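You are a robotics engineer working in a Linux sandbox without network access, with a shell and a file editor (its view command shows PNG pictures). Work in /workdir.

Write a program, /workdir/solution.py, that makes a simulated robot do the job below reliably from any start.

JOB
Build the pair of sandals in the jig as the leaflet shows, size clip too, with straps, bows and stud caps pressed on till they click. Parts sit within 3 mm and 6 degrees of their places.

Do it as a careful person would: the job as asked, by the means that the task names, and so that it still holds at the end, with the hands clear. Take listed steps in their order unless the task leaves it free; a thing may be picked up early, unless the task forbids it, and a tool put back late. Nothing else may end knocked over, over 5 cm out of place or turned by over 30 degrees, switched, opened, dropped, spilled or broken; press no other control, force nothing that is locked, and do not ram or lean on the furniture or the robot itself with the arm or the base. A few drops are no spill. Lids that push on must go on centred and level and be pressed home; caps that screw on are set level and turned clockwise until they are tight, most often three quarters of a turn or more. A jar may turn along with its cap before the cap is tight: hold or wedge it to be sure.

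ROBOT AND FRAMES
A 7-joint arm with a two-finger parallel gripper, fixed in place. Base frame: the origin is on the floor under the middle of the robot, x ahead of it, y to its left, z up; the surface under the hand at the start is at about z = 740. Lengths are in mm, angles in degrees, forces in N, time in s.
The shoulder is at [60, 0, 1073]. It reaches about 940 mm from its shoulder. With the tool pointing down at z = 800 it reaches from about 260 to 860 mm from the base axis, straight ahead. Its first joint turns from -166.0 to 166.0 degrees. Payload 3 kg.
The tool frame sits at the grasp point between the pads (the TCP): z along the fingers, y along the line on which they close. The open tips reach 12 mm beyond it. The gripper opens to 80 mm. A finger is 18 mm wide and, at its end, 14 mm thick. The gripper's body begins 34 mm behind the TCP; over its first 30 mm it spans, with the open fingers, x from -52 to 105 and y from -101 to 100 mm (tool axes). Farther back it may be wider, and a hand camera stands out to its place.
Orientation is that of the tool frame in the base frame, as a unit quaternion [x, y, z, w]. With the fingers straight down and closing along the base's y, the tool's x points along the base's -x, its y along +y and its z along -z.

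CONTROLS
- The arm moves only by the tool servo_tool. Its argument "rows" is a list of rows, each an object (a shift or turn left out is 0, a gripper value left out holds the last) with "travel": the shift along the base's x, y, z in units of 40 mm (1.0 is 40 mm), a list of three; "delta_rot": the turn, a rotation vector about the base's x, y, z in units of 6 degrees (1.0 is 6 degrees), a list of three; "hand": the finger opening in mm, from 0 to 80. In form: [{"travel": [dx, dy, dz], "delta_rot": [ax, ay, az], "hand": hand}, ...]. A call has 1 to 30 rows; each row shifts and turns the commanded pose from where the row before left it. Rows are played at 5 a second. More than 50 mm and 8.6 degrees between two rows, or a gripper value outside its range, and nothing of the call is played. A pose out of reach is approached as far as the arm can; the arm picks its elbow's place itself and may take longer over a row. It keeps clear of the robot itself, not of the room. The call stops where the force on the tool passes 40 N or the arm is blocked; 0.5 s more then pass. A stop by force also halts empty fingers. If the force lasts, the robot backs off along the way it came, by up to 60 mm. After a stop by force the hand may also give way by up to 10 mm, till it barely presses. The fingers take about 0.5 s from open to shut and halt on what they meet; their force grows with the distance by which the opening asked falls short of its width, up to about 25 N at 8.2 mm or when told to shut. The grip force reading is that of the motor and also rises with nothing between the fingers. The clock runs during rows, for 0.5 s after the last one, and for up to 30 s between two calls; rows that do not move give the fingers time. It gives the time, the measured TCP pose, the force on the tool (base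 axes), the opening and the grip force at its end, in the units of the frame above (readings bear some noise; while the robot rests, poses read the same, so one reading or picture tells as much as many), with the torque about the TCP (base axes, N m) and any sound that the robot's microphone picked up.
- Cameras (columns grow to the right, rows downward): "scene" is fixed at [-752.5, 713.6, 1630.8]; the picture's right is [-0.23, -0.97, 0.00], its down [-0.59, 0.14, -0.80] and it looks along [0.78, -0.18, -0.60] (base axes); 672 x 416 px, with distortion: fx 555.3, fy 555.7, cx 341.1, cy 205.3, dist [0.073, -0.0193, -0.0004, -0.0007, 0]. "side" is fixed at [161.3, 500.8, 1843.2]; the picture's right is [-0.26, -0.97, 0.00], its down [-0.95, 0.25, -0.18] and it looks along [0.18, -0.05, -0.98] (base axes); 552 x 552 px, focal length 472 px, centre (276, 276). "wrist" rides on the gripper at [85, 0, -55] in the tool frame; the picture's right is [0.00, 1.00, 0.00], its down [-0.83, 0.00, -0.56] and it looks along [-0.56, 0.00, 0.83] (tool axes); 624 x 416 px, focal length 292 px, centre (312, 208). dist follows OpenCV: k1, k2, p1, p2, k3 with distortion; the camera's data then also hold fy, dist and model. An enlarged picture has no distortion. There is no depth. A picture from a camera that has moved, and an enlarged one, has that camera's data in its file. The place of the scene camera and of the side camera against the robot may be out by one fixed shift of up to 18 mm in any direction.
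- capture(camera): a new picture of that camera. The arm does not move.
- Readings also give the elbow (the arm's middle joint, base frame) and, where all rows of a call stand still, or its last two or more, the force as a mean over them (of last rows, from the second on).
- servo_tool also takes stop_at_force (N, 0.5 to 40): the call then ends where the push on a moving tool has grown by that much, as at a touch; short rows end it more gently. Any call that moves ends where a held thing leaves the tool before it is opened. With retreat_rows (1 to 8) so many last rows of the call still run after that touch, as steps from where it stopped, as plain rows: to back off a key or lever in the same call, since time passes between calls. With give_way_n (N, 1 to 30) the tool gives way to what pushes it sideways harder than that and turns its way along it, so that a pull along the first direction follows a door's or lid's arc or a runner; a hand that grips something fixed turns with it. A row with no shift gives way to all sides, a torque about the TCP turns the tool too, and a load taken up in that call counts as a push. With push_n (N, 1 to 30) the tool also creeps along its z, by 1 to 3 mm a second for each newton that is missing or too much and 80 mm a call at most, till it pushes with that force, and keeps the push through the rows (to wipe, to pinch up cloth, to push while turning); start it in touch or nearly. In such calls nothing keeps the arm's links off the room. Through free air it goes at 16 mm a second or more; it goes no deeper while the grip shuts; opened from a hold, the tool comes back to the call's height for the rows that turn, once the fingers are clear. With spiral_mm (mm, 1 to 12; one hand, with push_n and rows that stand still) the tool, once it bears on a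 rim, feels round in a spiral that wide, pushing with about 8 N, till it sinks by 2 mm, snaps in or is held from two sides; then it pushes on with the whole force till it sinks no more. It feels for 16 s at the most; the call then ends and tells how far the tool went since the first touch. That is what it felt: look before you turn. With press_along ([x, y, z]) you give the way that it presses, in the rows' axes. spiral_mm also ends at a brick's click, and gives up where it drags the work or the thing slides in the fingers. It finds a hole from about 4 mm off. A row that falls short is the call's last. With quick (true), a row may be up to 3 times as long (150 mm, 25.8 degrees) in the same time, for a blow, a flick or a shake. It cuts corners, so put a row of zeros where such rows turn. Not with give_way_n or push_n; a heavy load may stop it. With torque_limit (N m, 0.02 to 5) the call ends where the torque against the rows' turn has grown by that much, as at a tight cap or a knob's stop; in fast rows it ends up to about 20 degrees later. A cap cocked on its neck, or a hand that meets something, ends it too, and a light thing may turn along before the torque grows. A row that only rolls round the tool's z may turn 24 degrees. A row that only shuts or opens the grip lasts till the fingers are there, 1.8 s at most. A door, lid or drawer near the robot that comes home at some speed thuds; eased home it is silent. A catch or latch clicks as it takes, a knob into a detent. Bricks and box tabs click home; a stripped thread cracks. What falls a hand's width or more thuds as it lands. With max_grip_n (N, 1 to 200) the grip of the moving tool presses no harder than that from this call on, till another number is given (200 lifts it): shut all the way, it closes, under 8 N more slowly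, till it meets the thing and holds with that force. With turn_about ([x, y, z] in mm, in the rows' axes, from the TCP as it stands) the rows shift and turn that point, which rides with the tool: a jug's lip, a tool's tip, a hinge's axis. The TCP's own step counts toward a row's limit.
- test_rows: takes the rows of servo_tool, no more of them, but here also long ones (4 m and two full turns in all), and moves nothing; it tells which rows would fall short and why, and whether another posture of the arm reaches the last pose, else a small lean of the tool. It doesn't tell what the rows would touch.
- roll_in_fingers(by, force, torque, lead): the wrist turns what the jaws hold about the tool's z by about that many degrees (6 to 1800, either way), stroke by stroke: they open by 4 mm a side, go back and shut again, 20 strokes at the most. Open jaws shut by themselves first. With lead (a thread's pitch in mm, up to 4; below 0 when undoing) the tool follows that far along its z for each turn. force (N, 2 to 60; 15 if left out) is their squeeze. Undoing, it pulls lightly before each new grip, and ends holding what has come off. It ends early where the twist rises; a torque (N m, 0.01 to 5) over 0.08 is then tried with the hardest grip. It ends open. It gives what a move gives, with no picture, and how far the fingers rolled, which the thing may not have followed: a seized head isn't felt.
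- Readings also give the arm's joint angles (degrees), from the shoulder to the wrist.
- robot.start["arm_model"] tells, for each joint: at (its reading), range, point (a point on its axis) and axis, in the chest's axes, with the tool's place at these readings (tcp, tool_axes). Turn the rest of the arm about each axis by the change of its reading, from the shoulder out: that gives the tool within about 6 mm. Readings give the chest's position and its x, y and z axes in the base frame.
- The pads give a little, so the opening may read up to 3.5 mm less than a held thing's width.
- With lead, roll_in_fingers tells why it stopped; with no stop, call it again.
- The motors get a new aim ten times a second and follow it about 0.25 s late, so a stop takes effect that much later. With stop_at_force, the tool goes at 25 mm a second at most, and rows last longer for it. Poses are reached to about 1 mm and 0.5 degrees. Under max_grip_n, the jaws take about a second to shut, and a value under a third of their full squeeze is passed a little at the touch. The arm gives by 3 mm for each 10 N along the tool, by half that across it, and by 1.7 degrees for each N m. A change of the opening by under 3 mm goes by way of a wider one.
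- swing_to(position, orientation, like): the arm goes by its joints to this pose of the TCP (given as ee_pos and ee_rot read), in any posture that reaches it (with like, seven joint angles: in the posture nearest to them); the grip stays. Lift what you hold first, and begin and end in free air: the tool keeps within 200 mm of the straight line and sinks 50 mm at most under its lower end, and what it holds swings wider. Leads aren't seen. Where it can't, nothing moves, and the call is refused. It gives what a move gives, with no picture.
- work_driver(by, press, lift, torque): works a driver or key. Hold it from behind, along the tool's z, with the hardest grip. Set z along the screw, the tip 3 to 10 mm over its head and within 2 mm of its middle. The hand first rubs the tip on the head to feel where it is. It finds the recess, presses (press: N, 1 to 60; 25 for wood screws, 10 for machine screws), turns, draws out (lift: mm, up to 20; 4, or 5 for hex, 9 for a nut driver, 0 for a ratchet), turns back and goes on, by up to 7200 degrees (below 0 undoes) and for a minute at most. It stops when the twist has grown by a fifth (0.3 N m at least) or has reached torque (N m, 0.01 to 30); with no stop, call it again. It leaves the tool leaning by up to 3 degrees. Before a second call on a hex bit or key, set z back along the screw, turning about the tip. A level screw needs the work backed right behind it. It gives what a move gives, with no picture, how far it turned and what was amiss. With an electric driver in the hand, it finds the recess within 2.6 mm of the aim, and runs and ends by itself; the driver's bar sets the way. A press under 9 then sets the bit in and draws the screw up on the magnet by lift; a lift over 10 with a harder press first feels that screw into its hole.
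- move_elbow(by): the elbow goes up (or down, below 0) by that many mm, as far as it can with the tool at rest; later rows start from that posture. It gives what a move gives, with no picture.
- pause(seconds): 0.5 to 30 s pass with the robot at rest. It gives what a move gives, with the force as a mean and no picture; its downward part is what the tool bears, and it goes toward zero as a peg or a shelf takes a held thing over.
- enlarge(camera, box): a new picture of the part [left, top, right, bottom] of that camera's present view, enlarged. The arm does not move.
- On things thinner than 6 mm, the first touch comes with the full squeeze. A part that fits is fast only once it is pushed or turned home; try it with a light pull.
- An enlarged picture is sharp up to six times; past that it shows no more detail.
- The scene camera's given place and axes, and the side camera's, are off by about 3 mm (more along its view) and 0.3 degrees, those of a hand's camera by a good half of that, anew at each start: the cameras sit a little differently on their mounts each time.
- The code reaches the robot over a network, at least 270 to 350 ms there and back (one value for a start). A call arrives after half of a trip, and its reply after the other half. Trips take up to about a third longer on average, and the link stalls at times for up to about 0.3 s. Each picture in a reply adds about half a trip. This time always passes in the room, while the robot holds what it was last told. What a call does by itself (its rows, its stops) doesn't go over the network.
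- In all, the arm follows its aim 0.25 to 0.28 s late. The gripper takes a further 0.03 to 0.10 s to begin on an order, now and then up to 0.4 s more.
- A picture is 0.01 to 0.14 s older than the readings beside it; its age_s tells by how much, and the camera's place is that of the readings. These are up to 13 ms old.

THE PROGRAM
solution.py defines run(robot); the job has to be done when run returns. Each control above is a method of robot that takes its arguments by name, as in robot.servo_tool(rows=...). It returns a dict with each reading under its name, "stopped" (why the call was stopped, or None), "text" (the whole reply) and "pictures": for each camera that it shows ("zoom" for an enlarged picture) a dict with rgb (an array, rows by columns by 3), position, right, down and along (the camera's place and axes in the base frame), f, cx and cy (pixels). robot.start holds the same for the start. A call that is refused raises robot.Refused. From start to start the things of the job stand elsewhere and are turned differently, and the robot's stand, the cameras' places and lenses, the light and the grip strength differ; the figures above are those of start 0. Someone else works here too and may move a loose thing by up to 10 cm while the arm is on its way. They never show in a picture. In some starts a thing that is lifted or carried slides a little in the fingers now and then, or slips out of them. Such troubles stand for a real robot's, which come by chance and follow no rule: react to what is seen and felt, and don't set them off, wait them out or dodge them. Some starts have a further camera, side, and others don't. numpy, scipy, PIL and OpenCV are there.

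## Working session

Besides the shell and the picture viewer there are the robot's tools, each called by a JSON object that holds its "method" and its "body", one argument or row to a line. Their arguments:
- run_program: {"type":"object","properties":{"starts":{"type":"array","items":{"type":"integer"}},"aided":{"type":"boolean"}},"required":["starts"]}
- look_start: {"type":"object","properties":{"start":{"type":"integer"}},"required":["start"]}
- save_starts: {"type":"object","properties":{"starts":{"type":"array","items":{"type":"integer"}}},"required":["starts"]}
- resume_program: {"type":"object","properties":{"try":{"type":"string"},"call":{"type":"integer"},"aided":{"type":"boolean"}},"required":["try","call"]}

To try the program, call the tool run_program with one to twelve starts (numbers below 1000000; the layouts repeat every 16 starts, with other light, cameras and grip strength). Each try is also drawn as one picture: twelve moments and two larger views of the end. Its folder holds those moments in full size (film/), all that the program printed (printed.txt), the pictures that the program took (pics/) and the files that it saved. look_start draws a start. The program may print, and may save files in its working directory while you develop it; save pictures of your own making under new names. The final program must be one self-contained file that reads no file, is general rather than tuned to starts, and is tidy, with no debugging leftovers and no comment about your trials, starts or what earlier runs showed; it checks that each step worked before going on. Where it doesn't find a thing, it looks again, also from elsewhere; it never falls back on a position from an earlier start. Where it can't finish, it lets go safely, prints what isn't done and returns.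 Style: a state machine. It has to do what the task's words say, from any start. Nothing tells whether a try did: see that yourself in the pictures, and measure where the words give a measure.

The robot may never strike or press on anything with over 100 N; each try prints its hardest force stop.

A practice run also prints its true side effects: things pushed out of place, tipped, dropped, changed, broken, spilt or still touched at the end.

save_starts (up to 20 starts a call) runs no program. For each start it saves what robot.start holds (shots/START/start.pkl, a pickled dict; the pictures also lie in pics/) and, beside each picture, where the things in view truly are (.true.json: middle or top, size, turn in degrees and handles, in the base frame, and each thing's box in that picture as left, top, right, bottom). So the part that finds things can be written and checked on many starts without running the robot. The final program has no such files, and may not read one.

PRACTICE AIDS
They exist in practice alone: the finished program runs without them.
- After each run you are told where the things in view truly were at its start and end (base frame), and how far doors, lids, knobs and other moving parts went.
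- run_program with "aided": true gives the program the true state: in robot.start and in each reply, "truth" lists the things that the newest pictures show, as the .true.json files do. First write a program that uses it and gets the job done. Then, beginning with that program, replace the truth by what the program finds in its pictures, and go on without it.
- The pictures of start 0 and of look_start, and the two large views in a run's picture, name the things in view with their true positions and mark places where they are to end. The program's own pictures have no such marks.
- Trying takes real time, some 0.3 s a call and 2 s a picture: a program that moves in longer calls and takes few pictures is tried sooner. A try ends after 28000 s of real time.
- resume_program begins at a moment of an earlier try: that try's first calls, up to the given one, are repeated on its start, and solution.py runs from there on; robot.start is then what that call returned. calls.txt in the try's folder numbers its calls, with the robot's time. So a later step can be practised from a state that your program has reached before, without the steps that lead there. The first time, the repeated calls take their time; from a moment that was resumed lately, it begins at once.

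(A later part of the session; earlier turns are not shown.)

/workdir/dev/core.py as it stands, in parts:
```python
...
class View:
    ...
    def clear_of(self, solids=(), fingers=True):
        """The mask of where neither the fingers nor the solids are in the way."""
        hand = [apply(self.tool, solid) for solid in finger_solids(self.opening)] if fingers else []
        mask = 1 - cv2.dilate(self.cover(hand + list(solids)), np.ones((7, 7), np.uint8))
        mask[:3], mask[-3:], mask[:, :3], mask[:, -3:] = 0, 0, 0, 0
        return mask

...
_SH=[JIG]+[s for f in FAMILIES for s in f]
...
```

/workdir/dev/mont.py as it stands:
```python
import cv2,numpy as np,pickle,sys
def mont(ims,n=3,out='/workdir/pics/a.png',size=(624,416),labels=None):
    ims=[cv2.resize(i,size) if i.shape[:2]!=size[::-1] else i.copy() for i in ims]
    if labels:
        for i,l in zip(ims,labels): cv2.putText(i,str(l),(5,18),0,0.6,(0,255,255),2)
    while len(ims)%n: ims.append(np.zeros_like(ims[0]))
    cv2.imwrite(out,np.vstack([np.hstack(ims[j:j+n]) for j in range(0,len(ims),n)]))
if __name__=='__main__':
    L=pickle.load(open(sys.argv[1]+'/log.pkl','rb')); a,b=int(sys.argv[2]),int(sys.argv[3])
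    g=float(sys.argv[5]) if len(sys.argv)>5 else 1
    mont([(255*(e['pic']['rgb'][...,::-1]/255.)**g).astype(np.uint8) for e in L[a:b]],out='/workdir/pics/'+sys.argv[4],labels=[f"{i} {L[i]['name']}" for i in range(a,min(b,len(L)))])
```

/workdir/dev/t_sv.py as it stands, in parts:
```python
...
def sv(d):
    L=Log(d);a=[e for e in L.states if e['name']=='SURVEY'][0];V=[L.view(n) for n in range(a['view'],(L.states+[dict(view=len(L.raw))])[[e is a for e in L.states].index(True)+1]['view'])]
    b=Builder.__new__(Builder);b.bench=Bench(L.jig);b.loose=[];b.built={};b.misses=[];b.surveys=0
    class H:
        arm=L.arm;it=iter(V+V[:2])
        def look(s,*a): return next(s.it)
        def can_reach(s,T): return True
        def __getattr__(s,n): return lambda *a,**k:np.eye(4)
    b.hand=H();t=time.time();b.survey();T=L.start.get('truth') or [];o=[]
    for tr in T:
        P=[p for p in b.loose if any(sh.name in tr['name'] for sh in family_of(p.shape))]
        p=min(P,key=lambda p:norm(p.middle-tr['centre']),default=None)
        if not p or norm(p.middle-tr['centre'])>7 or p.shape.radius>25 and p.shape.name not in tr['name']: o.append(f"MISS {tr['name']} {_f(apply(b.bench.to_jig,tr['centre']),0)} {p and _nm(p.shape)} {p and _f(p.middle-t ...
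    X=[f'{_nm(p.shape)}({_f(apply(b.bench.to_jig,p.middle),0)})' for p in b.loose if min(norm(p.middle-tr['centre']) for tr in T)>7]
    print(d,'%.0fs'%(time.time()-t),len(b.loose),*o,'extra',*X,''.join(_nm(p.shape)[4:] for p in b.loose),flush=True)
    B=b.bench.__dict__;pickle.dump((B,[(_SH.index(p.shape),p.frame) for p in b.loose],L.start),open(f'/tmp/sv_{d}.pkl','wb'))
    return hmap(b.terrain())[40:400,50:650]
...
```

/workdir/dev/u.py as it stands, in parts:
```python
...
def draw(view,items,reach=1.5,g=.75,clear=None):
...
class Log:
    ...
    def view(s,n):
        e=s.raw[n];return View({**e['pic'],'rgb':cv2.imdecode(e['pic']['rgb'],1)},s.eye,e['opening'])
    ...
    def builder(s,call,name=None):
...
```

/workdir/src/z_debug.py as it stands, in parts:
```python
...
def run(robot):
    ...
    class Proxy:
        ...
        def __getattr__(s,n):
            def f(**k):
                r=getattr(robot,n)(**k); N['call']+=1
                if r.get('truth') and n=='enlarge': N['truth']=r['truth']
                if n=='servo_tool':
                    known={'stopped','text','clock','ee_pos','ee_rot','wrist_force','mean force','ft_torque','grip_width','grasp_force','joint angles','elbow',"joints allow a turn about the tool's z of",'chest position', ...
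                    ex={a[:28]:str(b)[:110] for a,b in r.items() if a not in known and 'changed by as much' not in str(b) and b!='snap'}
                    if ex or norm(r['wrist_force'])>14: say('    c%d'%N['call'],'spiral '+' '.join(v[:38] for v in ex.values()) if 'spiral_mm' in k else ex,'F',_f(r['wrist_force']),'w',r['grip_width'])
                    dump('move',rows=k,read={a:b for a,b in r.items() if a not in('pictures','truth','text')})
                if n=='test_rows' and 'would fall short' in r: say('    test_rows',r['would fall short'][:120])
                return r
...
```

{"method": "run_program", "body": {
  "starts": [0,6,14,15],
  "aided": true
}}

```text
start 0: the program ran to its end; ended at 2068 s after 1068 calls; force stops 1, the hardest at 40 N; side effects: none; picture: runs/015_start0/film.png
truly, at the start (base frame, mm): rubber outsole middle [377.0, 278.0, 772.0], turned -51.0 degrees; cork midsole middle [43.0, 601.0, 766.0], turned -44.0 degrees; pink footbed middle [490.0, 138.0, 762.0], turned -51.0 degrees; rubber outsole middle [107.0, 539.0, 772.0], turned -44.0 degrees; cork midsole middle [434.0, 208.0, 766.0], turned -51.0 degrees; pink footbed middle [-23.0, 664.0, 762.0], turned -44.0 degrees; size clip middle [171.0, 356.0, 747.0], turned 12.0 degrees; heel strap middle [341.0, 639.0, 748.0], turned 24.0 degrees; instep strap middle [165.0, 698.0, 774.0], turned -45.0 degrees; toe strap middle [281.0, 817.0, 762.0], turned -109.0 degrees; pink bow middle [-26.0, 514.0, 745.0], turned -176.0 degrees; gold stud cap middle [-103.0, 587.0, 746.0], turned -131.0 degrees; heel strap middle [703.0, 394.0, 748.0], turned -115.0 degrees; instep strap middle [525.0, 337.0, 774.0], turned -45.0 degrees; toe strap middle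 [533.0, 435.0, 762.0], turned -71.0 degrees; pink bow middle [460.0, 513.0, 745.0], turned -60.0 degrees
truly, at the end (base frame, mm): rubber outsole middle [264.0, 501.0, 764.0], turned -45.0 degrees; cork midsole middle [631.0, 297.0, 758.0], turned -59.0 degrees; pink footbed middle [632.0, 298.0, 766.0], turned -59.0 degrees; rubber outsole middle [330.0, 432.0, 764.0], turned -45.0 degrees; cork midsole middle [330.0, 432.0, 765.0], turned -45.0 degrees; pink footbed middle [330.0, 432.0, 773.0], turned -45.0 degrees; size clip middle [171.0, 356.0, 747.0], turned 12.0 degrees; heel strap middle [341.0, 639.0, 748.0], turned 24.0 degrees; instep strap middle [165.0, 698.0, 774.0], turned -45.0 degrees; toe strap middle [272.0, 715.0, 762.0], turned 160.0 degrees; pink bow middle [-26.0, 514.0, 745.0], turned -176.0 degrees; gold stud cap middle [-103.0, 587.0, 746.0], turned -131.0 degrees; heel strap middle [703.0, 394.0, 748.0], turned -115.0 degrees; instep strap middle [621.0, 233.0, 774.0], turned -52.0 degrees; toe strap middle [663.0, 317.0, 773.0], turned -60.0 degrees; pink bow middle [460.0, 513.0, 745.0], turned -60.0 degrees
Not done: left toe strap, right toe strap, left instep strap, right instep strap, left heel strap, right heel strap, left bow, right bow, left stud cap, right stud cap, left size clip

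start 6: the program ran to its end; ended at 1631 s after 888 calls; force stops 2, the hardest at 40 N; side effects: none; picture: runs/015_start6/film.png
truly, at the start (base frame, mm): rubber outsole middle [603.0, 256.0, 772.0], turned -44.0 degrees; cork midsole middle [312.0, 543.0, 766.0], turned -46.0 degrees; pink footbed middle [732.0, 131.0, 762.0], turned -44.0 degrees; rubber outsole middle [374.0, 478.0, 772.0], turned -46.0 degrees; cork midsole middle [667.0, 194.0, 766.0], turned -44.0 degrees; pink footbed middle [249.0, 608.0, 762.0], turned -46.0 degrees; size clip middle [592.0, 99.0, 747.0], turned 107.0 degrees; heel strap middle [572.0, 608.0, 748.0], turned 40.0 degrees; instep strap middle [419.0, 651.0, 774.0], turned -41.0 degrees; toe strap middle [623.0, 560.0, 762.0], turned 127.0 degrees; pink bow middle [482.0, 299.0, 745.0], turned -56.0 degrees; gold stud cap middle [210.0, 498.0, 746.0], turned 88.0 degrees; heel strap middle [648.0, 465.0, 755.0], turned -65.0 degrees; instep strap middle [767.0, 314.0, 774.0], turned -46.0 degrees; toe strap middle [897.0, 300.0, 762.0], turned -10.0 degrees; pink bow middle [845.0, 365.0, 745.0], turned 94.0 degrees
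truly, at the end (base frame, mm): rubber outsole middle [511.0, 467.0, 764.0], turned -46.0 degrees; cork midsole middle [511.0, 467.0, 765.0], turned -46.0 degrees; pink footbed middle [511.0, 467.0, 773.0], turned -46.0 degrees; rubber outsole middle [578.0, 397.0, 764.0], turned -44.0 degrees; cork midsole middle [578.0, 397.0, 765.0], turned -44.0 degrees; pink footbed middle [578.0, 397.0, 773.0], turned -44.0 degrees; size clip middle [591.0, 101.0, 747.0], turned 110.0 degrees; heel strap middle [472.0, 428.0, 788.0], turned -45.0 degrees; instep strap middle [510.0, 466.0, 790.0], turned -46.0 degrees; toe strap middle [536.0, 492.0, 784.0], turned 134.0 degrees; pink bow middle [602.0, 422.0, 808.0], turned 135.0 degrees; gold stud cap middle [596.0, 88.0, 747.0], turned 107.0 degrees; heel strap middle [540.0, 357.0, 788.0], turned -44.0 degrees; instep strap middle [577.0, 395.0, 790.0], turned -44.0 degrees; toe strap middle [602.0, 422.0, 784.0], turned 136.0 degrees; pink bow middle [536.0, 492.0, 808.0], turned 135.0 degrees
Not done: left stud cap, right stud cap, left size clip

start 14: the program ran to its end; ended at 1101 s after 615 calls; force stops 0; side effects: none; picture: runs/015_start14/film.png
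truly, at the start (base frame, mm): rubber outsole middle [265.0, 323.0, 772.0], turned -45.0 degrees; cork midsole middle [-29.0, 683.0, 766.0], turned -44.0 degrees; pink footbed middle [392.0, 196.0, 762.0], turned -45.0 degrees; rubber outsole middle [36.0, 621.0, 772.0], turned -44.0 degrees; cork midsole middle [328.0, 260.0, 766.0], turned -45.0 degrees; pink footbed middle [-95.0, 745.0, 762.0], turned -44.0 degrees; size clip middle [354.0, 571.0, 747.0], turned -54.0 degrees; heel strap middle [251.0, 642.0, 755.0], turned -40.0 degrees; instep strap middle [130.0, 810.0, 774.0], turned -27.0 degrees; toe strap middle [64.0, 479.0, 762.0], turned -26.0 degrees; pink bow middle [-26.0, 538.0, 745.0], turned 55.0 degrees; gold stud cap middle [361.0, 661.0, 746.0], turned 111.0 degrees; heel strap middle [585.0, 444.0, 748.0], turned -14.0 degrees; instep strap middle [433.0, 411.0, 774.0], turned -46.0 degrees; toe strap middle [516.0, 275.0, 762.0], turned -123.0 degrees; pink bow middle [391.0, 521.0, 745.0], turned -36.0 degrees
truly, at the end (base frame, mm): rubber outsole middle [193.0, 570.0, 764.0], turned -45.0 degrees; cork midsole middle [193.0, 570.0, 765.0], turned -45.0 degrees; pink footbed middle [193.0, 571.0, 773.0], turned -45.0 degrees; rubber outsole middle [260.0, 503.0, 764.0], turned -45.0 degrees; cork midsole middle [260.0, 504.0, 765.0], turned -45.0 degrees; pink footbed middle [260.0, 504.0, 773.0], turned -45.0 degrees; size clip middle [354.0, 571.0, 747.0], turned -54.0 degrees; heel strap middle [153.0, 532.0, 788.0], turned -46.0 degrees; instep strap middle [191.0, 569.0, 790.0], turned 135.0 degrees; toe strap middle [218.0, 595.0, 784.0], turned -45.0 degrees; pink bow middle [218.0, 595.0, 808.0], turned 135.0 degrees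; gold stud cap middle [278.0, 698.0, 746.0], turned 152.0 degrees; heel strap middle [221.0, 465.0, 788.0], turned -46.0 degrees; instep strap middle [259.0, 502.0, 790.0], turned -45.0 degrees; toe strap middle [285.0, 528.0, 784.0], turned -46.0 degrees; pink bow middle [391.0, 521.0, 745.0], turned -36.0 degrees
Not done: right bow, left stud cap, right stud cap, left size clip

start 15: the program ran to its end; ended at 1570 s after 867 calls; force stops 0; side effects: none; picture: runs/015_start15/film.png
truly, at the start (base frame, mm): rubber outsole middle [524.0, 241.0, 772.0], turned -41.0 degrees; cork midsole middle [219.0, 544.0, 766.0], turned -36.0 degrees; pink footbed middle [660.0, 123.0, 762.0], turned -41.0 degrees; rubber outsole middle [291.0, 491.0, 772.0], turned -36.0 degrees; cork midsole middle [592.0, 182.0, 766.0], turned -41.0 degrees; pink footbed middle [146.0, 597.0, 762.0], turned -36.0 degrees; size clip middle [354.0, 270.0, 747.0], turned -143.0 degrees; heel strap middle [384.0, 721.0, 748.0], turned 78.0 degrees; instep strap middle [345.0, 648.0, 774.0], turned -44.0 degrees; toe strap middle [304.0, 788.0, 762.0], turned -127.0 degrees; pink bow middle [335.0, 333.0, 745.0], turned -127.0 degrees; gold stud cap middle [130.0, 462.0, 746.0], turned 32.0 degrees; heel strap middle [600.0, 358.0, 756.0], turned 139.0 degrees; instep strap middle [721.0, 331.0, 774.0], turned -27.0 degrees; toe strap middle [605.0, 500.0, 762.0], turned 161.0 degrees; pink bow middle [387.0, 242.0, 745.0], turned -140.0 degrees
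truly, at the end (base frame, mm): rubber outsole middle [439.0, 465.0, 764.0], turned -45.0 degrees; cork midsole middle [439.0, 465.0, 765.0], turned -45.0 degrees; pink footbed middle [439.0, 465.0, 773.0], turned -45.0 degrees; rubber outsole middle [508.0, 398.0, 764.0], turned -44.0 degrees; cork midsole middle [508.0, 397.0, 765.0], turned -44.0 degrees; pink footbed middle [508.0, 398.0, 773.0], turned -44.0 degrees; size clip middle [354.0, 270.0, 747.0], turned -143.0 degrees; heel strap middle [470.0, 358.0, 788.0], turned -44.0 degrees; instep strap middle [438.0, 463.0, 790.0], turned -45.0 degrees; toe strap middle [532.0, 422.0, 784.0], turned 137.0 degrees; pink bow middle [422.0, 299.0, 745.0], turned -172.0 degrees; gold stud cap middle [130.0, 462.0, 746.0], turned 32.0 degrees; heel strap middle [400.0, 426.0, 788.0], turned -45.0 degrees; instep strap middle [507.0, 396.0, 790.0], turned -44.0 degrees; toe strap middle [464.0, 489.0, 784.0], turned 134.0 degrees; pink bow middle [464.0, 489.0, 808.0], turned -46.0 degrees
Not done: right bow, left stud cap, right stud cap, left size clip
```

```bash
cd /workdir; sed -i 's/b.surveys=0/b.surveys=b.tries=0/' dev/t_sv.py; cat > dev/o.sh <<'E'
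#!/bin/bash
# o.sh run pattern before after [max]
grep -v "\] \(PICK\|CARRY\|INSERT\)$" /workdir/runs/$1/out.txt | grep -m${5:-1} -B$3 -A$4 -- "$2" | cut -c1-${W:-190}
E
chmod +x dev/o.sh; dev/o.sh 015_start0 '!!' 16 14; echo; dev/o.sh 015_start6 '!!' 7 8;  echo; dev/o.sh 015_start14 '!!' 12 3; echo;  dev/o.sh 015_start15 '!!' 12 6
```

```text
[c0 v1] FIND_JIG
[c3 v2] CALIBRATE
  jig 296.4,466.8,739.7/-44.7,0,-0.1 mount -1.4,-1.6,-0.7/-0.3,-0.1,0.1 [161. 147. 123.]
[c19 v10] SURVEY
  outsL(190,-77,31) outsR(-186,-82,32) midsR(279,-88,26) midsL(-275,-83,27) footL(369,-98,22) footR(-366,-85,23) heel(-90,153,8)t49 toe (-258,236,23) inst(-257,71,35) toe (190,144,22) inst(2
[c40 v20] LOCATE left outsole | toe strap try 1 62s
!! The toe strap is not where it was seen.
  -> toe  35.9,-103.5,37.4/1.1,20.7,136.9  toe :0.08 inst:0.07 heel:0.00 TRUTH d=268.1,73.7,-0.3 yaw -71.0 tilt 0
[c46 v23] SURVEY
  outsL(190,-78,31) outsR(-186,-83,32) midsR(279,-87,26) midsL(-275,-84,28) footR(-365,-86,24) footL(369,-98,23) heel(339,233,7)t49 heel(-90,153,8)t49 toe (-258,235,23) toe (190,144,22) inst
[c66 v33] LOCATE left outsole | outsole try 3 98s
  -> outsL 190.3,-75.1,19.3/-6,-0.1,0.1  outsL:0.79 outsR:0.54 
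  grip cost 7 spin 90 pad -1,11 lean 5 strain 1  0s
  press True aim 0.1,-0.1,6.5/-0.2,0,0.4 end -0.5,0.5,0.4/-0.2,-0.2,0.4
[c92 v39] VERIFY
  seen outsL 0.73 -0.2,0.9,-1.5/0.1,-0.1,0.2
[c97 v41] LOCATE right outsole | outsole try 0 126s
  -> outsR -185.5,-79.1,19.6/1.1,-0.1,0.1  outsL:0.50 outsR:0.81 
  grip cost 6 spin 90 pad -1,11 lean 5 strain 0  1s
    c121 spiral [0.2, 0.0, -2.5] 1, the hardest at 40 N the force on the tool passed its limit F 0.2,0.1,0.6 w 49.2
  press True aim 0.3,0.3,6.9/0.1,0,0.3 end -0.9,-0.7,-0.9/-0.6,-0.4,-0.3

  -> stud -361.1,-179.3,7.1/146.9,77.7,68.9  stud:0.75 size:0.32 TRUTH d=465.5,-505.8,-0.8 yaw 81.0 tilt 90
[c625 v170] LOCATE left stud cap | stud cap try 3 676s
    c626 {'stops so far': '1, the hardest at 40 N'} F -0.6,1.2,-0.1 w 79.8
    c628 {'stops so far': '1, the hardest at 40 N'} F 0.2,0,0.7 w 79.8
    c630 {'stops so far': '1, the hardest at 40 N'} F 0.2,-0.2,0.7 w 79.8
  -> stud -366.6,-171.9,7/55.5,89.9,-20.9  stud:0.56 size:0.29 TRUTH d=466,-503.9,-0.1 yaw 81.0 tilt 90
  grip None VIA 0s
!! There is no way to grip the stud cap as it lies.
[c631 v173] LOCATE left stud cap | stud cap try 4 683s
    c632 {'stops so far': '1, the hardest at 40 N'} F -1.1,1,0.6 w 79.8
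    c634 {'stops so far': '1, the hardest at 40 N'} F 0,-0.3,1 w 79.8
    c636 {'stops so far': '1, the hardest at 40 N'} F -0.9,-0.3,0.4 w 79.8
  -> stud 324.6,-199,6.6/-53.4,89.9,-1.5  stud:0.61 size:0.27 TRUTH d=2.5,-1,0 yaw 81.0 tilt 90
  grip cost 24 spin 90 pad -2,10 lean 25 strain 7  2s
    c642 {'stops so far': '1, the hardest at 40 N'} F 0.2,0.5,0.2 w 23.6
    c643 {'stops so far': '1, the hardest at 40 N'} F 0,-0.5,-0.2 w 23.6

  press True aim -0.3,0.1,8.3/-0.1,-0.1,-0.2 end -0.2,0,0.2/-0.1,-0.1,-0.2
[c219 v64] VERIFY
  seen footL 0.90 -0.4,0.2,0/0,0,0
[c224 v66] LOCATE right footbed | footbed try 0 250s
  -> footR -373.9,-78,19.9/1.2,0.1,0  footL:0.77 footR:0.88 
  grip cost 6 spin 90 pad 4,10 lean 0 strain 0  0s
  press True aim -0.2,-0.7,7.8/0,0,-0.1 end 0.2,0,0/0.1,0,-0.2
[c248 v72] VERIFY
  seen footR 0.88 0.1,-0.1,-0.3/0,0,-0.2
[c253 v74] LOCATE left toe strap | bow try 0 276s
  -> bow 127.6,104.7,-0.3/-170.7,0,-0.1  bow:0.80 
  grip None VIA 0s
!! There is no way to grip the bow as it lies.
[c259 v77] LOCATE left toe strap | bow try 1 282s
  -> bow 127.3,104.7,-0.1/-171,0,-0.2  bow:0.89 
  grip None VIA 0s

[c0 v1] FIND_JIG
[c3 v2] CALIBRATE
  jig 474.9,430.5,740/-44.8,0,0 mount 0.7,1.1,0.7/-0.2,-0.1,0.1 [140. 131. 109.]
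[c19 v10] SURVEY
  outsL(170,-100,31) outsR(-171,-86,31) midsR(259,-94,26) midsL(-260,-100,26) footR(-350,-114,22) footL(350,-88,23) heel(-268,143,7)t49 toe (-373,133,21) inst(246,103,34) toe (44,141,21) hee
[c39 v20] LOCATE left outsole | outsole try 1 61s
  -> outsL 169.4,-97,19.4/4,0,0  outsL:0.79 outsR:0.51 
  grip cost 6 spin 90 pad 0,10 lean 0 strain 1  1s
  v24 in hand True 0.66/0.79 moved 1.2,0.3,0.2/0.7,-1,-0.1 w 49.0 
  v25 in hand True 0.84/0.87 moved 0,0.1,-0.1/0.1,0.1,0 w 49.0 TRUTH d=2.3,0.5,0.4 yaw -45.0 tilt 1
  press True aim 0,0.1,7.1/0,0.2,-0.3 end -0.7,1,0.8/0.3,0.1,-0.2
[c64 v26] VERIFY
!! The left outsole is not in its place.
  seen outsL 0.81 -0.5,2.7,0.3/0.6,-0.4,-0.8
[c69 v28] LOCATE left outsole | outsole try 2 91s
  -> outsL -48,5.4,13.4/-1,0.8,-0.1  outsL:0.77 outsR:0.50 
  grip cost 5 spin 90 pad 0,10 lean 1 strain 0  1s
  press True aim -0.7,1.2,6.8/0.2,-0.1,0 end 0,0.7,-0.5/0.3,-0.2,0
[c96 v34] VERIFY
```

```bash
cd /workdir && sed -i "s/known={'stopped',/known={'stops so far','stopped',/" src/z_debug.py; sed -i "/{'stops so far': '[^']*'} F/d; s/ [0-9], the hardest at 40 N//" runs/015*/out.txt; grep -h "spiral" runs/015*/out.txt | cut -c4-120 | head -24; dev/o.sh 015_start0 'toe strap is not in its' 8 5; grep -h '!!' runs/015_start{6,14,15}/out.txt | uniq -c | cut -c5-70 | head -40
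```

```text
 c121 spiral [0.2, 0.0, -2.5] the force on the tool passed its limit F 0.2,0.1,0.6 w 49.2
 c155 spiral [-0.9, 0.2, 0.1] F -0.3,0.6,4.5 w 49.3
 c295 spiral [0.8, -0.5, -7.1] it sank and bears again, or is held fr F 0,-0.4,-0.8 w 52.9
 c120 spiral [0.6, -1.2, -1.9] F 0.9,2.7,4.1 w 48.9
 c186 spiral [-1.4, -1.4, -16.0] it sank and bears again, or is held fr F -0.7,0.2,-1.1 w 49.2
 c304 spiral [-0.3, -3.1, -13.7] it sank and bears again, or is held fr F -0.4,-0.3,1 w 52.5
 c429 spiral [-1.4, -0.4, -0.3] it sank and bears again, or is held fr F -0.1,-1.3,1.1 w 47.6
 c461 spiral [-0.4, 0.8, -0.7] it sank and bears again, or is held fr F -0.9,0.5,0.8 w 47.5
 c158 spiral [-0.7, 0.0, -16.3] it sank and bears again, or is held fr F -0.5,0.3,1.1 w 49.3
 c236 spiral [-1.2, -3.2, -16.4] it sank and bears again, or is held fr F -0.1,-0.7,1.1 w 49.3
 c267 spiral [-0.7, -3.5, -4.1] it sank and bears again, or is held fr F 0.6,1.5,0.9 w 49.3
 c341 spiral [-0.2, -2.2, -4.1] it sank and bears again, or is held fr F 0.3,1.9,0.7 w 49.5
 c398 spiral [-1.2, -3.7, -4.5] it sank and bears again, or is held fr F 0.5,1.2,0.5 w 49.5
 c430 spiral [-0.9, -1.8, -4.8] it sank and bears again, or is held fr F -1,-1.6,0.8 w 49.7
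 c533 spiral [-0.1, 0.3, 0.0] it sank and bears again, or is held fr F 1.5,0.8,1.9 w 15.4
 c653 spiral [0.0, 0.1, -0.7] it sank and bears again, or is held fr F -0.5,-1.1,1.4 w 47.6
 c120 spiral [1.2, -1.0, -3.5] the force on the tool passed its limit F -1.2,-0.6,1.7 w 49.4
 c151 spiral [-0.1, -0.1, -15.5] it sank and bears again, or is held fr F 0.1,0.1,0.2 w 49.4
 c181 spiral [-0.8, -0.6, -15.9] it sank and bears again, or is held fr F 0,-0.7,1.4 w 49.7
 c212 spiral [-0.7, -2.6, -4.1] it sank and bears again, or is held fr F 1,0.8,0.8 w 49.0
 c242 spiral [-2.4, -2.0, -4.2] it sank and bears again, or is held fr F -0.2,2.1,1.4 w 49.8
 c657 spiral [4.9, -8.0, -5.8] it sank and bears again, or is held fr F 0.5,-1.2,2 w 12.9
 c664 spiral [2.9, -6.8, -5.2] it sank and bears again, or is held fr F 0.2,-1.2,1.4 w 12.7
 c712 spiral [1.0, 8.0, -5.3] it sank and bears again, or is held fr F 0.6,0,0.9 w 12.9
[c263 v84] LOCATE left toe strap | stud cap try 1 297s
  -> size -10.8,-167.9,-0.6/58,0.1,0.2  stud:0.41 size:0.55 
[c269 v87] LOCATE left toe strap | toe strap try 2 304s
  -> toe  189.9,143.5,0.5/152.9,0,0  toe :0.61 inst:0.14 heel:0.12 
  grip cost 0 spin 90 pad 0,4 lean 5 strain 0  1s
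    c295 spiral [0.8, -0.5, -7.1] it sank and bears again, or is held fr F 0,-0.4,-0.8 w 52.9
  press True snap aim -0.3,0.2,17.3/-0.3,0.2,0.3 end -1.4,-0.6,0/0.1,-0.1,-0.5
[c297 v93] VERIFY
!! The left toe strap is not in its place.
  seen footL 0.76 1.2,0.5,0.4/0,0,-0.9 | toe  0.61 -1.3,0.2,-2.3/-3,0.2,0.9
[c302 v95] LOCATE left toe strap | toe strap try 3 338s
  -> toe  -46.5,35.4,21.8/0.3,-1.7,-2.1  toe :0.55 inst:0.29 heel:0.12 
  grip cost 0 spin 90 pad 0,4 lean 3 strain 0 VIA 1s
[c320 v99] LAY_DOWN
  1 !! There is no way to grip the stud cap as it lies.
  1 !! lay_down: the arm was stopped
  8 !! There is no way to grip the stud cap as it lies.
  1 !! Not done: left stud cap, right stud cap, left size clip
 20 !! There is no way to grip the bow as it lies.
  1 !! Not done: right bow, left stud cap, right stud cap, left si
  1 !! The left outsole is not in its place.
  1 !! lay_down: it slipped from the fingers
  1 !! The left footbed is not in its place.
  1 !! carry: it slipped from the fingers
  2 !! The left footbed is not in its place.
  1 !! The bow has moved.
  1 !! The bow is not where it was seen.
 16 !! There is no way to grip the bow as it lies.
  1 !! Not done: right bow, left stud cap, right stud cap, left si
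```

```bash
cd /workdir && cat > dev/v.py <<'E'
from u import *
# v.py run view[:call] ...   draws the parts as known at the state at that call
L=None;ims=[];lab=[]
for a in sys.argv[1:]:
    if '_' in a: L=Log(a);continue
    n,_,c=a.partition(':');v=L.view(int(n));I=[]
    if c=='h': e=[e for e in L.E if e['kind']=='inhand' and e['view']==int(n)][0];I=[(_SH[e['shape']],v.tool@e['after'])]
    elif c: b=L.builder(int(c));I=[(p.shape,p.frame) for p in [*b.loose,*b.built.values()]]
    ims.append(draw(v,I,clear=v.clear_of(fingers=c!='h')));lab.append(n)
mont(ims,min(4,len(ims)),size=(468,312) if len(ims)>3 else (624,416),labels=lab)
E
grep -A3 "LOCATE left stud" runs/015_start6/out.txt | grep -v PICK | head -7 | cut -c1-150;  dev/o.sh 015_start6 'c631 v173' 0 17;python3 dev/v.py 015_start6 164:619 165:619 167:625 168:625 169:625 170:631 171:631 173:637
```

```text
[c554 v155] LOCATE left stud cap | stud cap try 0 601s
  -> stud -283,-190.8,8.6/-133.9,0.1,179.9  stud:0.61 size:0.26 TRUTH d=0.4,0.2,2.9 yaw 88.0 tilt 0
  grip cost 14 spin 90 pad -6,11 lean 40 strain 1 VIA 3s
--
[c586 v161] LOCATE left stud cap | stud cap try 1 633s
  -> stud 196.1,-223.7,8.5/-114.2,0,179.9  stud:0.65 size:0.28 TRUTH d=105.1,-73.8,3.9 yaw 81.0 tilt 90
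  grip cost 14 spin 90 pad -6,11 lean 40 strain 0 VIA 3s
[c631 v173] LOCATE left stud cap | stud cap try 4 683s
  -> stud 324.6,-199,6.6/-53.4,89.9,-1.5  stud:0.61 size:0.27 TRUTH d=2.5,-1,0 yaw 81.0 tilt 90
  grip cost 24 spin 90 pad -2,10 lean 25 strain 7  2s
  v177 in hand True 0.71/0.91 moved -0.4,-0.1,-0.3/-0.1,8.5,0 w 13.0 TRUTH d=1.8,-0.7,0.6 yaw 81.0 tilt 90
  v178 in hand True 0.90/0.91 moved 0.2,0,0/0,0.1,0 w 13.0 TRUTH d=-0.6,0.6,-1.8 yaw -136.0 tilt 171
    c657 spiral [4.9, -8.0, -5.8] it sank and bears again, or is held fr F 0.5,-1.2,2 w 12.9
  press False aim -0.9,-0.2,8.6/-0.2,-0.1,0.3 end 0.3,-11,-3.8/-0.2,-0.4,0.4
  v179 in hand True 0.62/0.82 moved -0.2,0,2/-0.1,-7.2,0.8 w 12.9 TRUTH d=-1.7,1.1,1.2 yaw -132.0 tilt 155
    c664 spiral [2.9, -6.8, -5.2] it sank and bears again, or is held fr F 0.2,-1.2,1.4 w 12.7
  press False aim 0.5,0.3,7.5/-0.4,0,-0.2 end 0.6,-7.1,-3/-0.6,0.3,-0.7
  v180 in hand True 0.64/0.70 moved 0,0,1.8/-0.5,3.1,0.2 w 12.7 TRUTH d=-1.4,2.3,3.5 yaw -127.0 tilt 154
  press False aim 0.2,0.2,7.6/0.1,0,0.1 end 0.6,2.2,-2.1/0,-0.2,0.2
  v181 in hand True 0.62/0.84 moved 5.3,0,-4.2/0.1,19.9,-0.2 w 12.8 TRUTH d=-1.1,1.2,-1.5 yaw -122.0 tilt 168
[c673 v182] LAY_DOWN
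  v182 in hand True 0.66/0.86 moved 0.4,0,-0.1/0.1,4.5,-0.3 w 12.8 TRUTH d=-1.1,1.2,-2 yaw -122.0 tilt 168
  v183 in hand True 0.58/0.87 moved -1.2,0,-0.7/0,-34.9,-0.2 w 12.8 TRUTH d=1,0,-0.1 yaw 116.0 tilt 130
    c682 {'stops so far': '2, the hardest at 40 N', 'stopped in row 6': 'the force on the tool passed its limit at 40 N (the readings are from after the stop); the commanded pose is n'} F 0,
[c685 v184] LOCATE left stud cap | stud cap try 5 788s
```

View /workdir/pics/a.png

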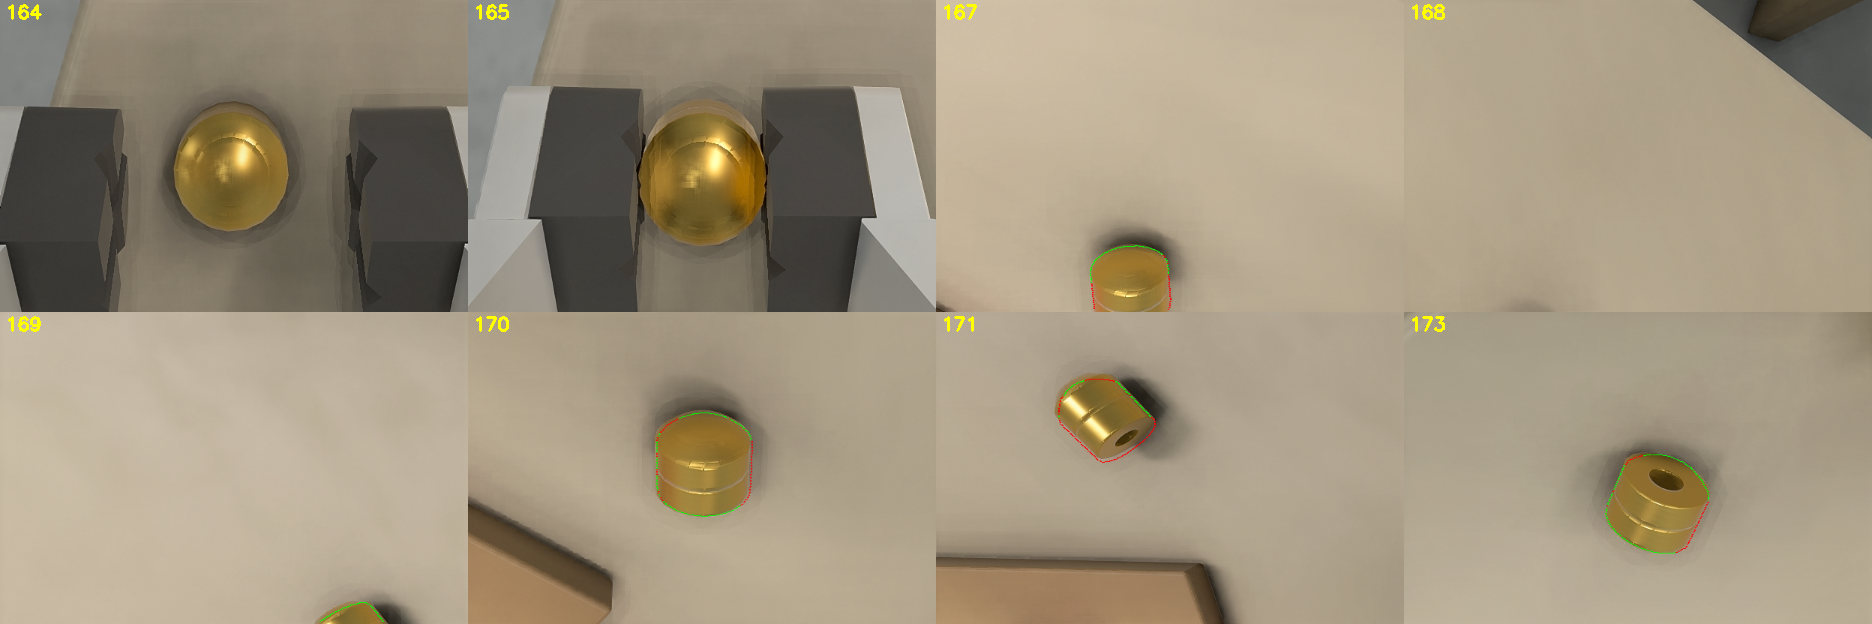

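```bash
cd /workdir && for s in 0 6 14 15; do echo == $s; grep -v "\] \(PICK\|CARRY\|INSERT\|VERIFY\)$" runs/015_start$s/out.txt | awk '/LOCATE left stud cap/{exit} {print}' | grep "in hand\|slipped" | cut -c1-110 | head -9; done; grep "press\|seen" runs/015_start15/out.txt | cut -c3-75 | sed -n 5,14p; grep "press\|seen" runs/015_start14/out.txt | cut -c3-110 | tail -8
```

```text
== 0
  v100 in hand True 0.50/0.55 moved 0.5,-0.1,-0.3/-0.8,4.6,-0.1 w 52.7 
== 6
  v136 in hand True 0.55/0.61 moved 0.9,-0.1,-0.3/0.4,6.4,0.3 w 31.3 TRUTH d=-0.2,0.4,0 yaw -46.0 tilt 1
  v137 in hand True 0.60/0.62 moved 0,0,0/0.1,-0.3,0.1 w 31.3 TRUTH d=-0.2,0.5,-0.1 yaw -46.0 tilt 1
  v138 in hand True 0.82/0.89 moved -0.3,0.1,-0.1/-0.3,-5.2,-0.3 w 31.3 
  v151 in hand True 0.84/0.90 moved -1.9,-0.1,0.5/-0.1,0.5,0.1 w 31.2 
== 14
  v38 in hand True 0.57/0.80 moved 1.4,-0.4,0.2/-1.1,-1.1,0.4 w 48.8 TRUTH d=1.4,1.6,1.4 yaw -44.0 tilt 1
  v39 in hand True 0.87/0.87 moved 0,-0.1,-0.1/-0.2,0.1,0 w 48.8 TRUTH d=1.1,2,1.5 yaw -45.0 tilt 1
  v98 in hand False 0.27/0.29 moved 0,0,0/0,0,0 w 52.4 
  v123 in hand True 0.42/0.48 moved 0.3,-0.1,1.7/0.1,3.5,0.4 w 47.6 TRUTH d=0.2,0.6,2.2 yaw -47.0 tilt 1
== 15
  v24 in hand True 0.66/0.79 moved 1.2,0.3,0.2/0.7,-1,-0.1 w 49.0 
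  v25 in hand True 0.84/0.87 moved 0,0.1,-0.1/0.1,0.1,0 w 49.0 TRUTH d=2.3,0.5,0.4 yaw -45.0 tilt 1
  v40 in hand True 0.66/0.85 moved 1.2,0.3,-0.1/0.1,-0.9,-0.5 w 48.8 
  v57 in hand False 0.10/0.20 moved 0,0,0/0,0,0 w 49.5 TRUTH d=-0.2,0.5,-29.1 yaw -44.0 tilt 1
  v58 in hand False 0.04/0.12 moved 0,0,0/0,0,0 w 49.5 TRUTH d=-0.2,0.5,-29.1 yaw -44.0 tilt 1
!! lay_down: it slipped from the fingers
!! carry: it slipped from the fingers
  v112 in hand True 0.82/0.87 moved 0,-0.1,-1.7/-1.6,-0.2,0 w 49.8 
  v154 in hand True 0.70/0.76 moved -0.5,0.2,-0.2/-0.4,5.5,0.4 w 15.4 TRUTH d=0.8,1,0.3 yaw -126.0 tilt 1
press True aim -0.5,-0.5,7.2/0,0.1,0 end -0.9,0.8,1.1/0.4,0.3,0
seen outsR 0.79 -0.6,2.2,1.2/0.9,0.5,0.3
press True aim -0.8,0,20.2/0.1,0.2,-0.2 end -2.2,0.2,0.6/0.2,-0.5,0.1
seen midsL 0.81 -1.8,0.6,-0.1/0.1,-0.2,0.2
press True aim -0.5,0.7,21.1/0,0,0.1 end 0.8,-2.2,0.3/-0.8,0.7,0.6
seen midsR 0.81 1,-1.8,0.9/-0.1,0.5,1
press True aim 0.4,0.1,8.8/0,-0.5,-0.2 end 2.1,-2.8,0.5/0.1,0.3,0.6
seen footL 0.85 2.3,-2.3,0.6/-0.1,0,-0.1
press True aim -0.5,0,8.6/-0.2,-0.1,0.1 end 1.9,-2.6,0.6/0.2,0.1,0.5
seen footL 0.81 2.2,-2,-0.3/0.1,0,-0.3
press True snap aim -0.4,-0.4,18/0.2,0.3,0 end -0.3,-0.4,0.7/-0.1,0.3,0
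seen footR 0.85 -0.5,-0.4,-0.2/0,0.1,0 | inst 0.64 0.2,0.1,0.4/-0.5,-0.4,0.1
press True snap aim -0.1,1,18.5/0.2,0,0.2 end 0.3,2.1,-0.5/2.1,-0.3,-0.2
seen footL 0.72 1.9,0.2,0.4/0,-0.1,-0.4 | heel 0.79 0.2,0.5,0.6/0.4,0.2,-0.9
press True snap aim 0,0.2,18.2/0,0.2,-0.4 end -0.6,1.2,0.6/-0.3,-0.8,-0.3
seen footR 0.73 -1.4,0.8,0.1/0,0.1,-0.6 | heel 0.79 0.1,0.1,0.5/-0.1,-0.2,-0.1
press True snap aim -0.2,0.5,7.9/-0.3,-0.1,-0.1 end 0.6,-0.5,0.4/-0.3,0,-0.1
seen footL 0.71 1.7,0.3,0.4/0,-0.1,-0.5 | bow 0.69 -0.1,0.2,-0.2/3.6,1.1,-0.2
```

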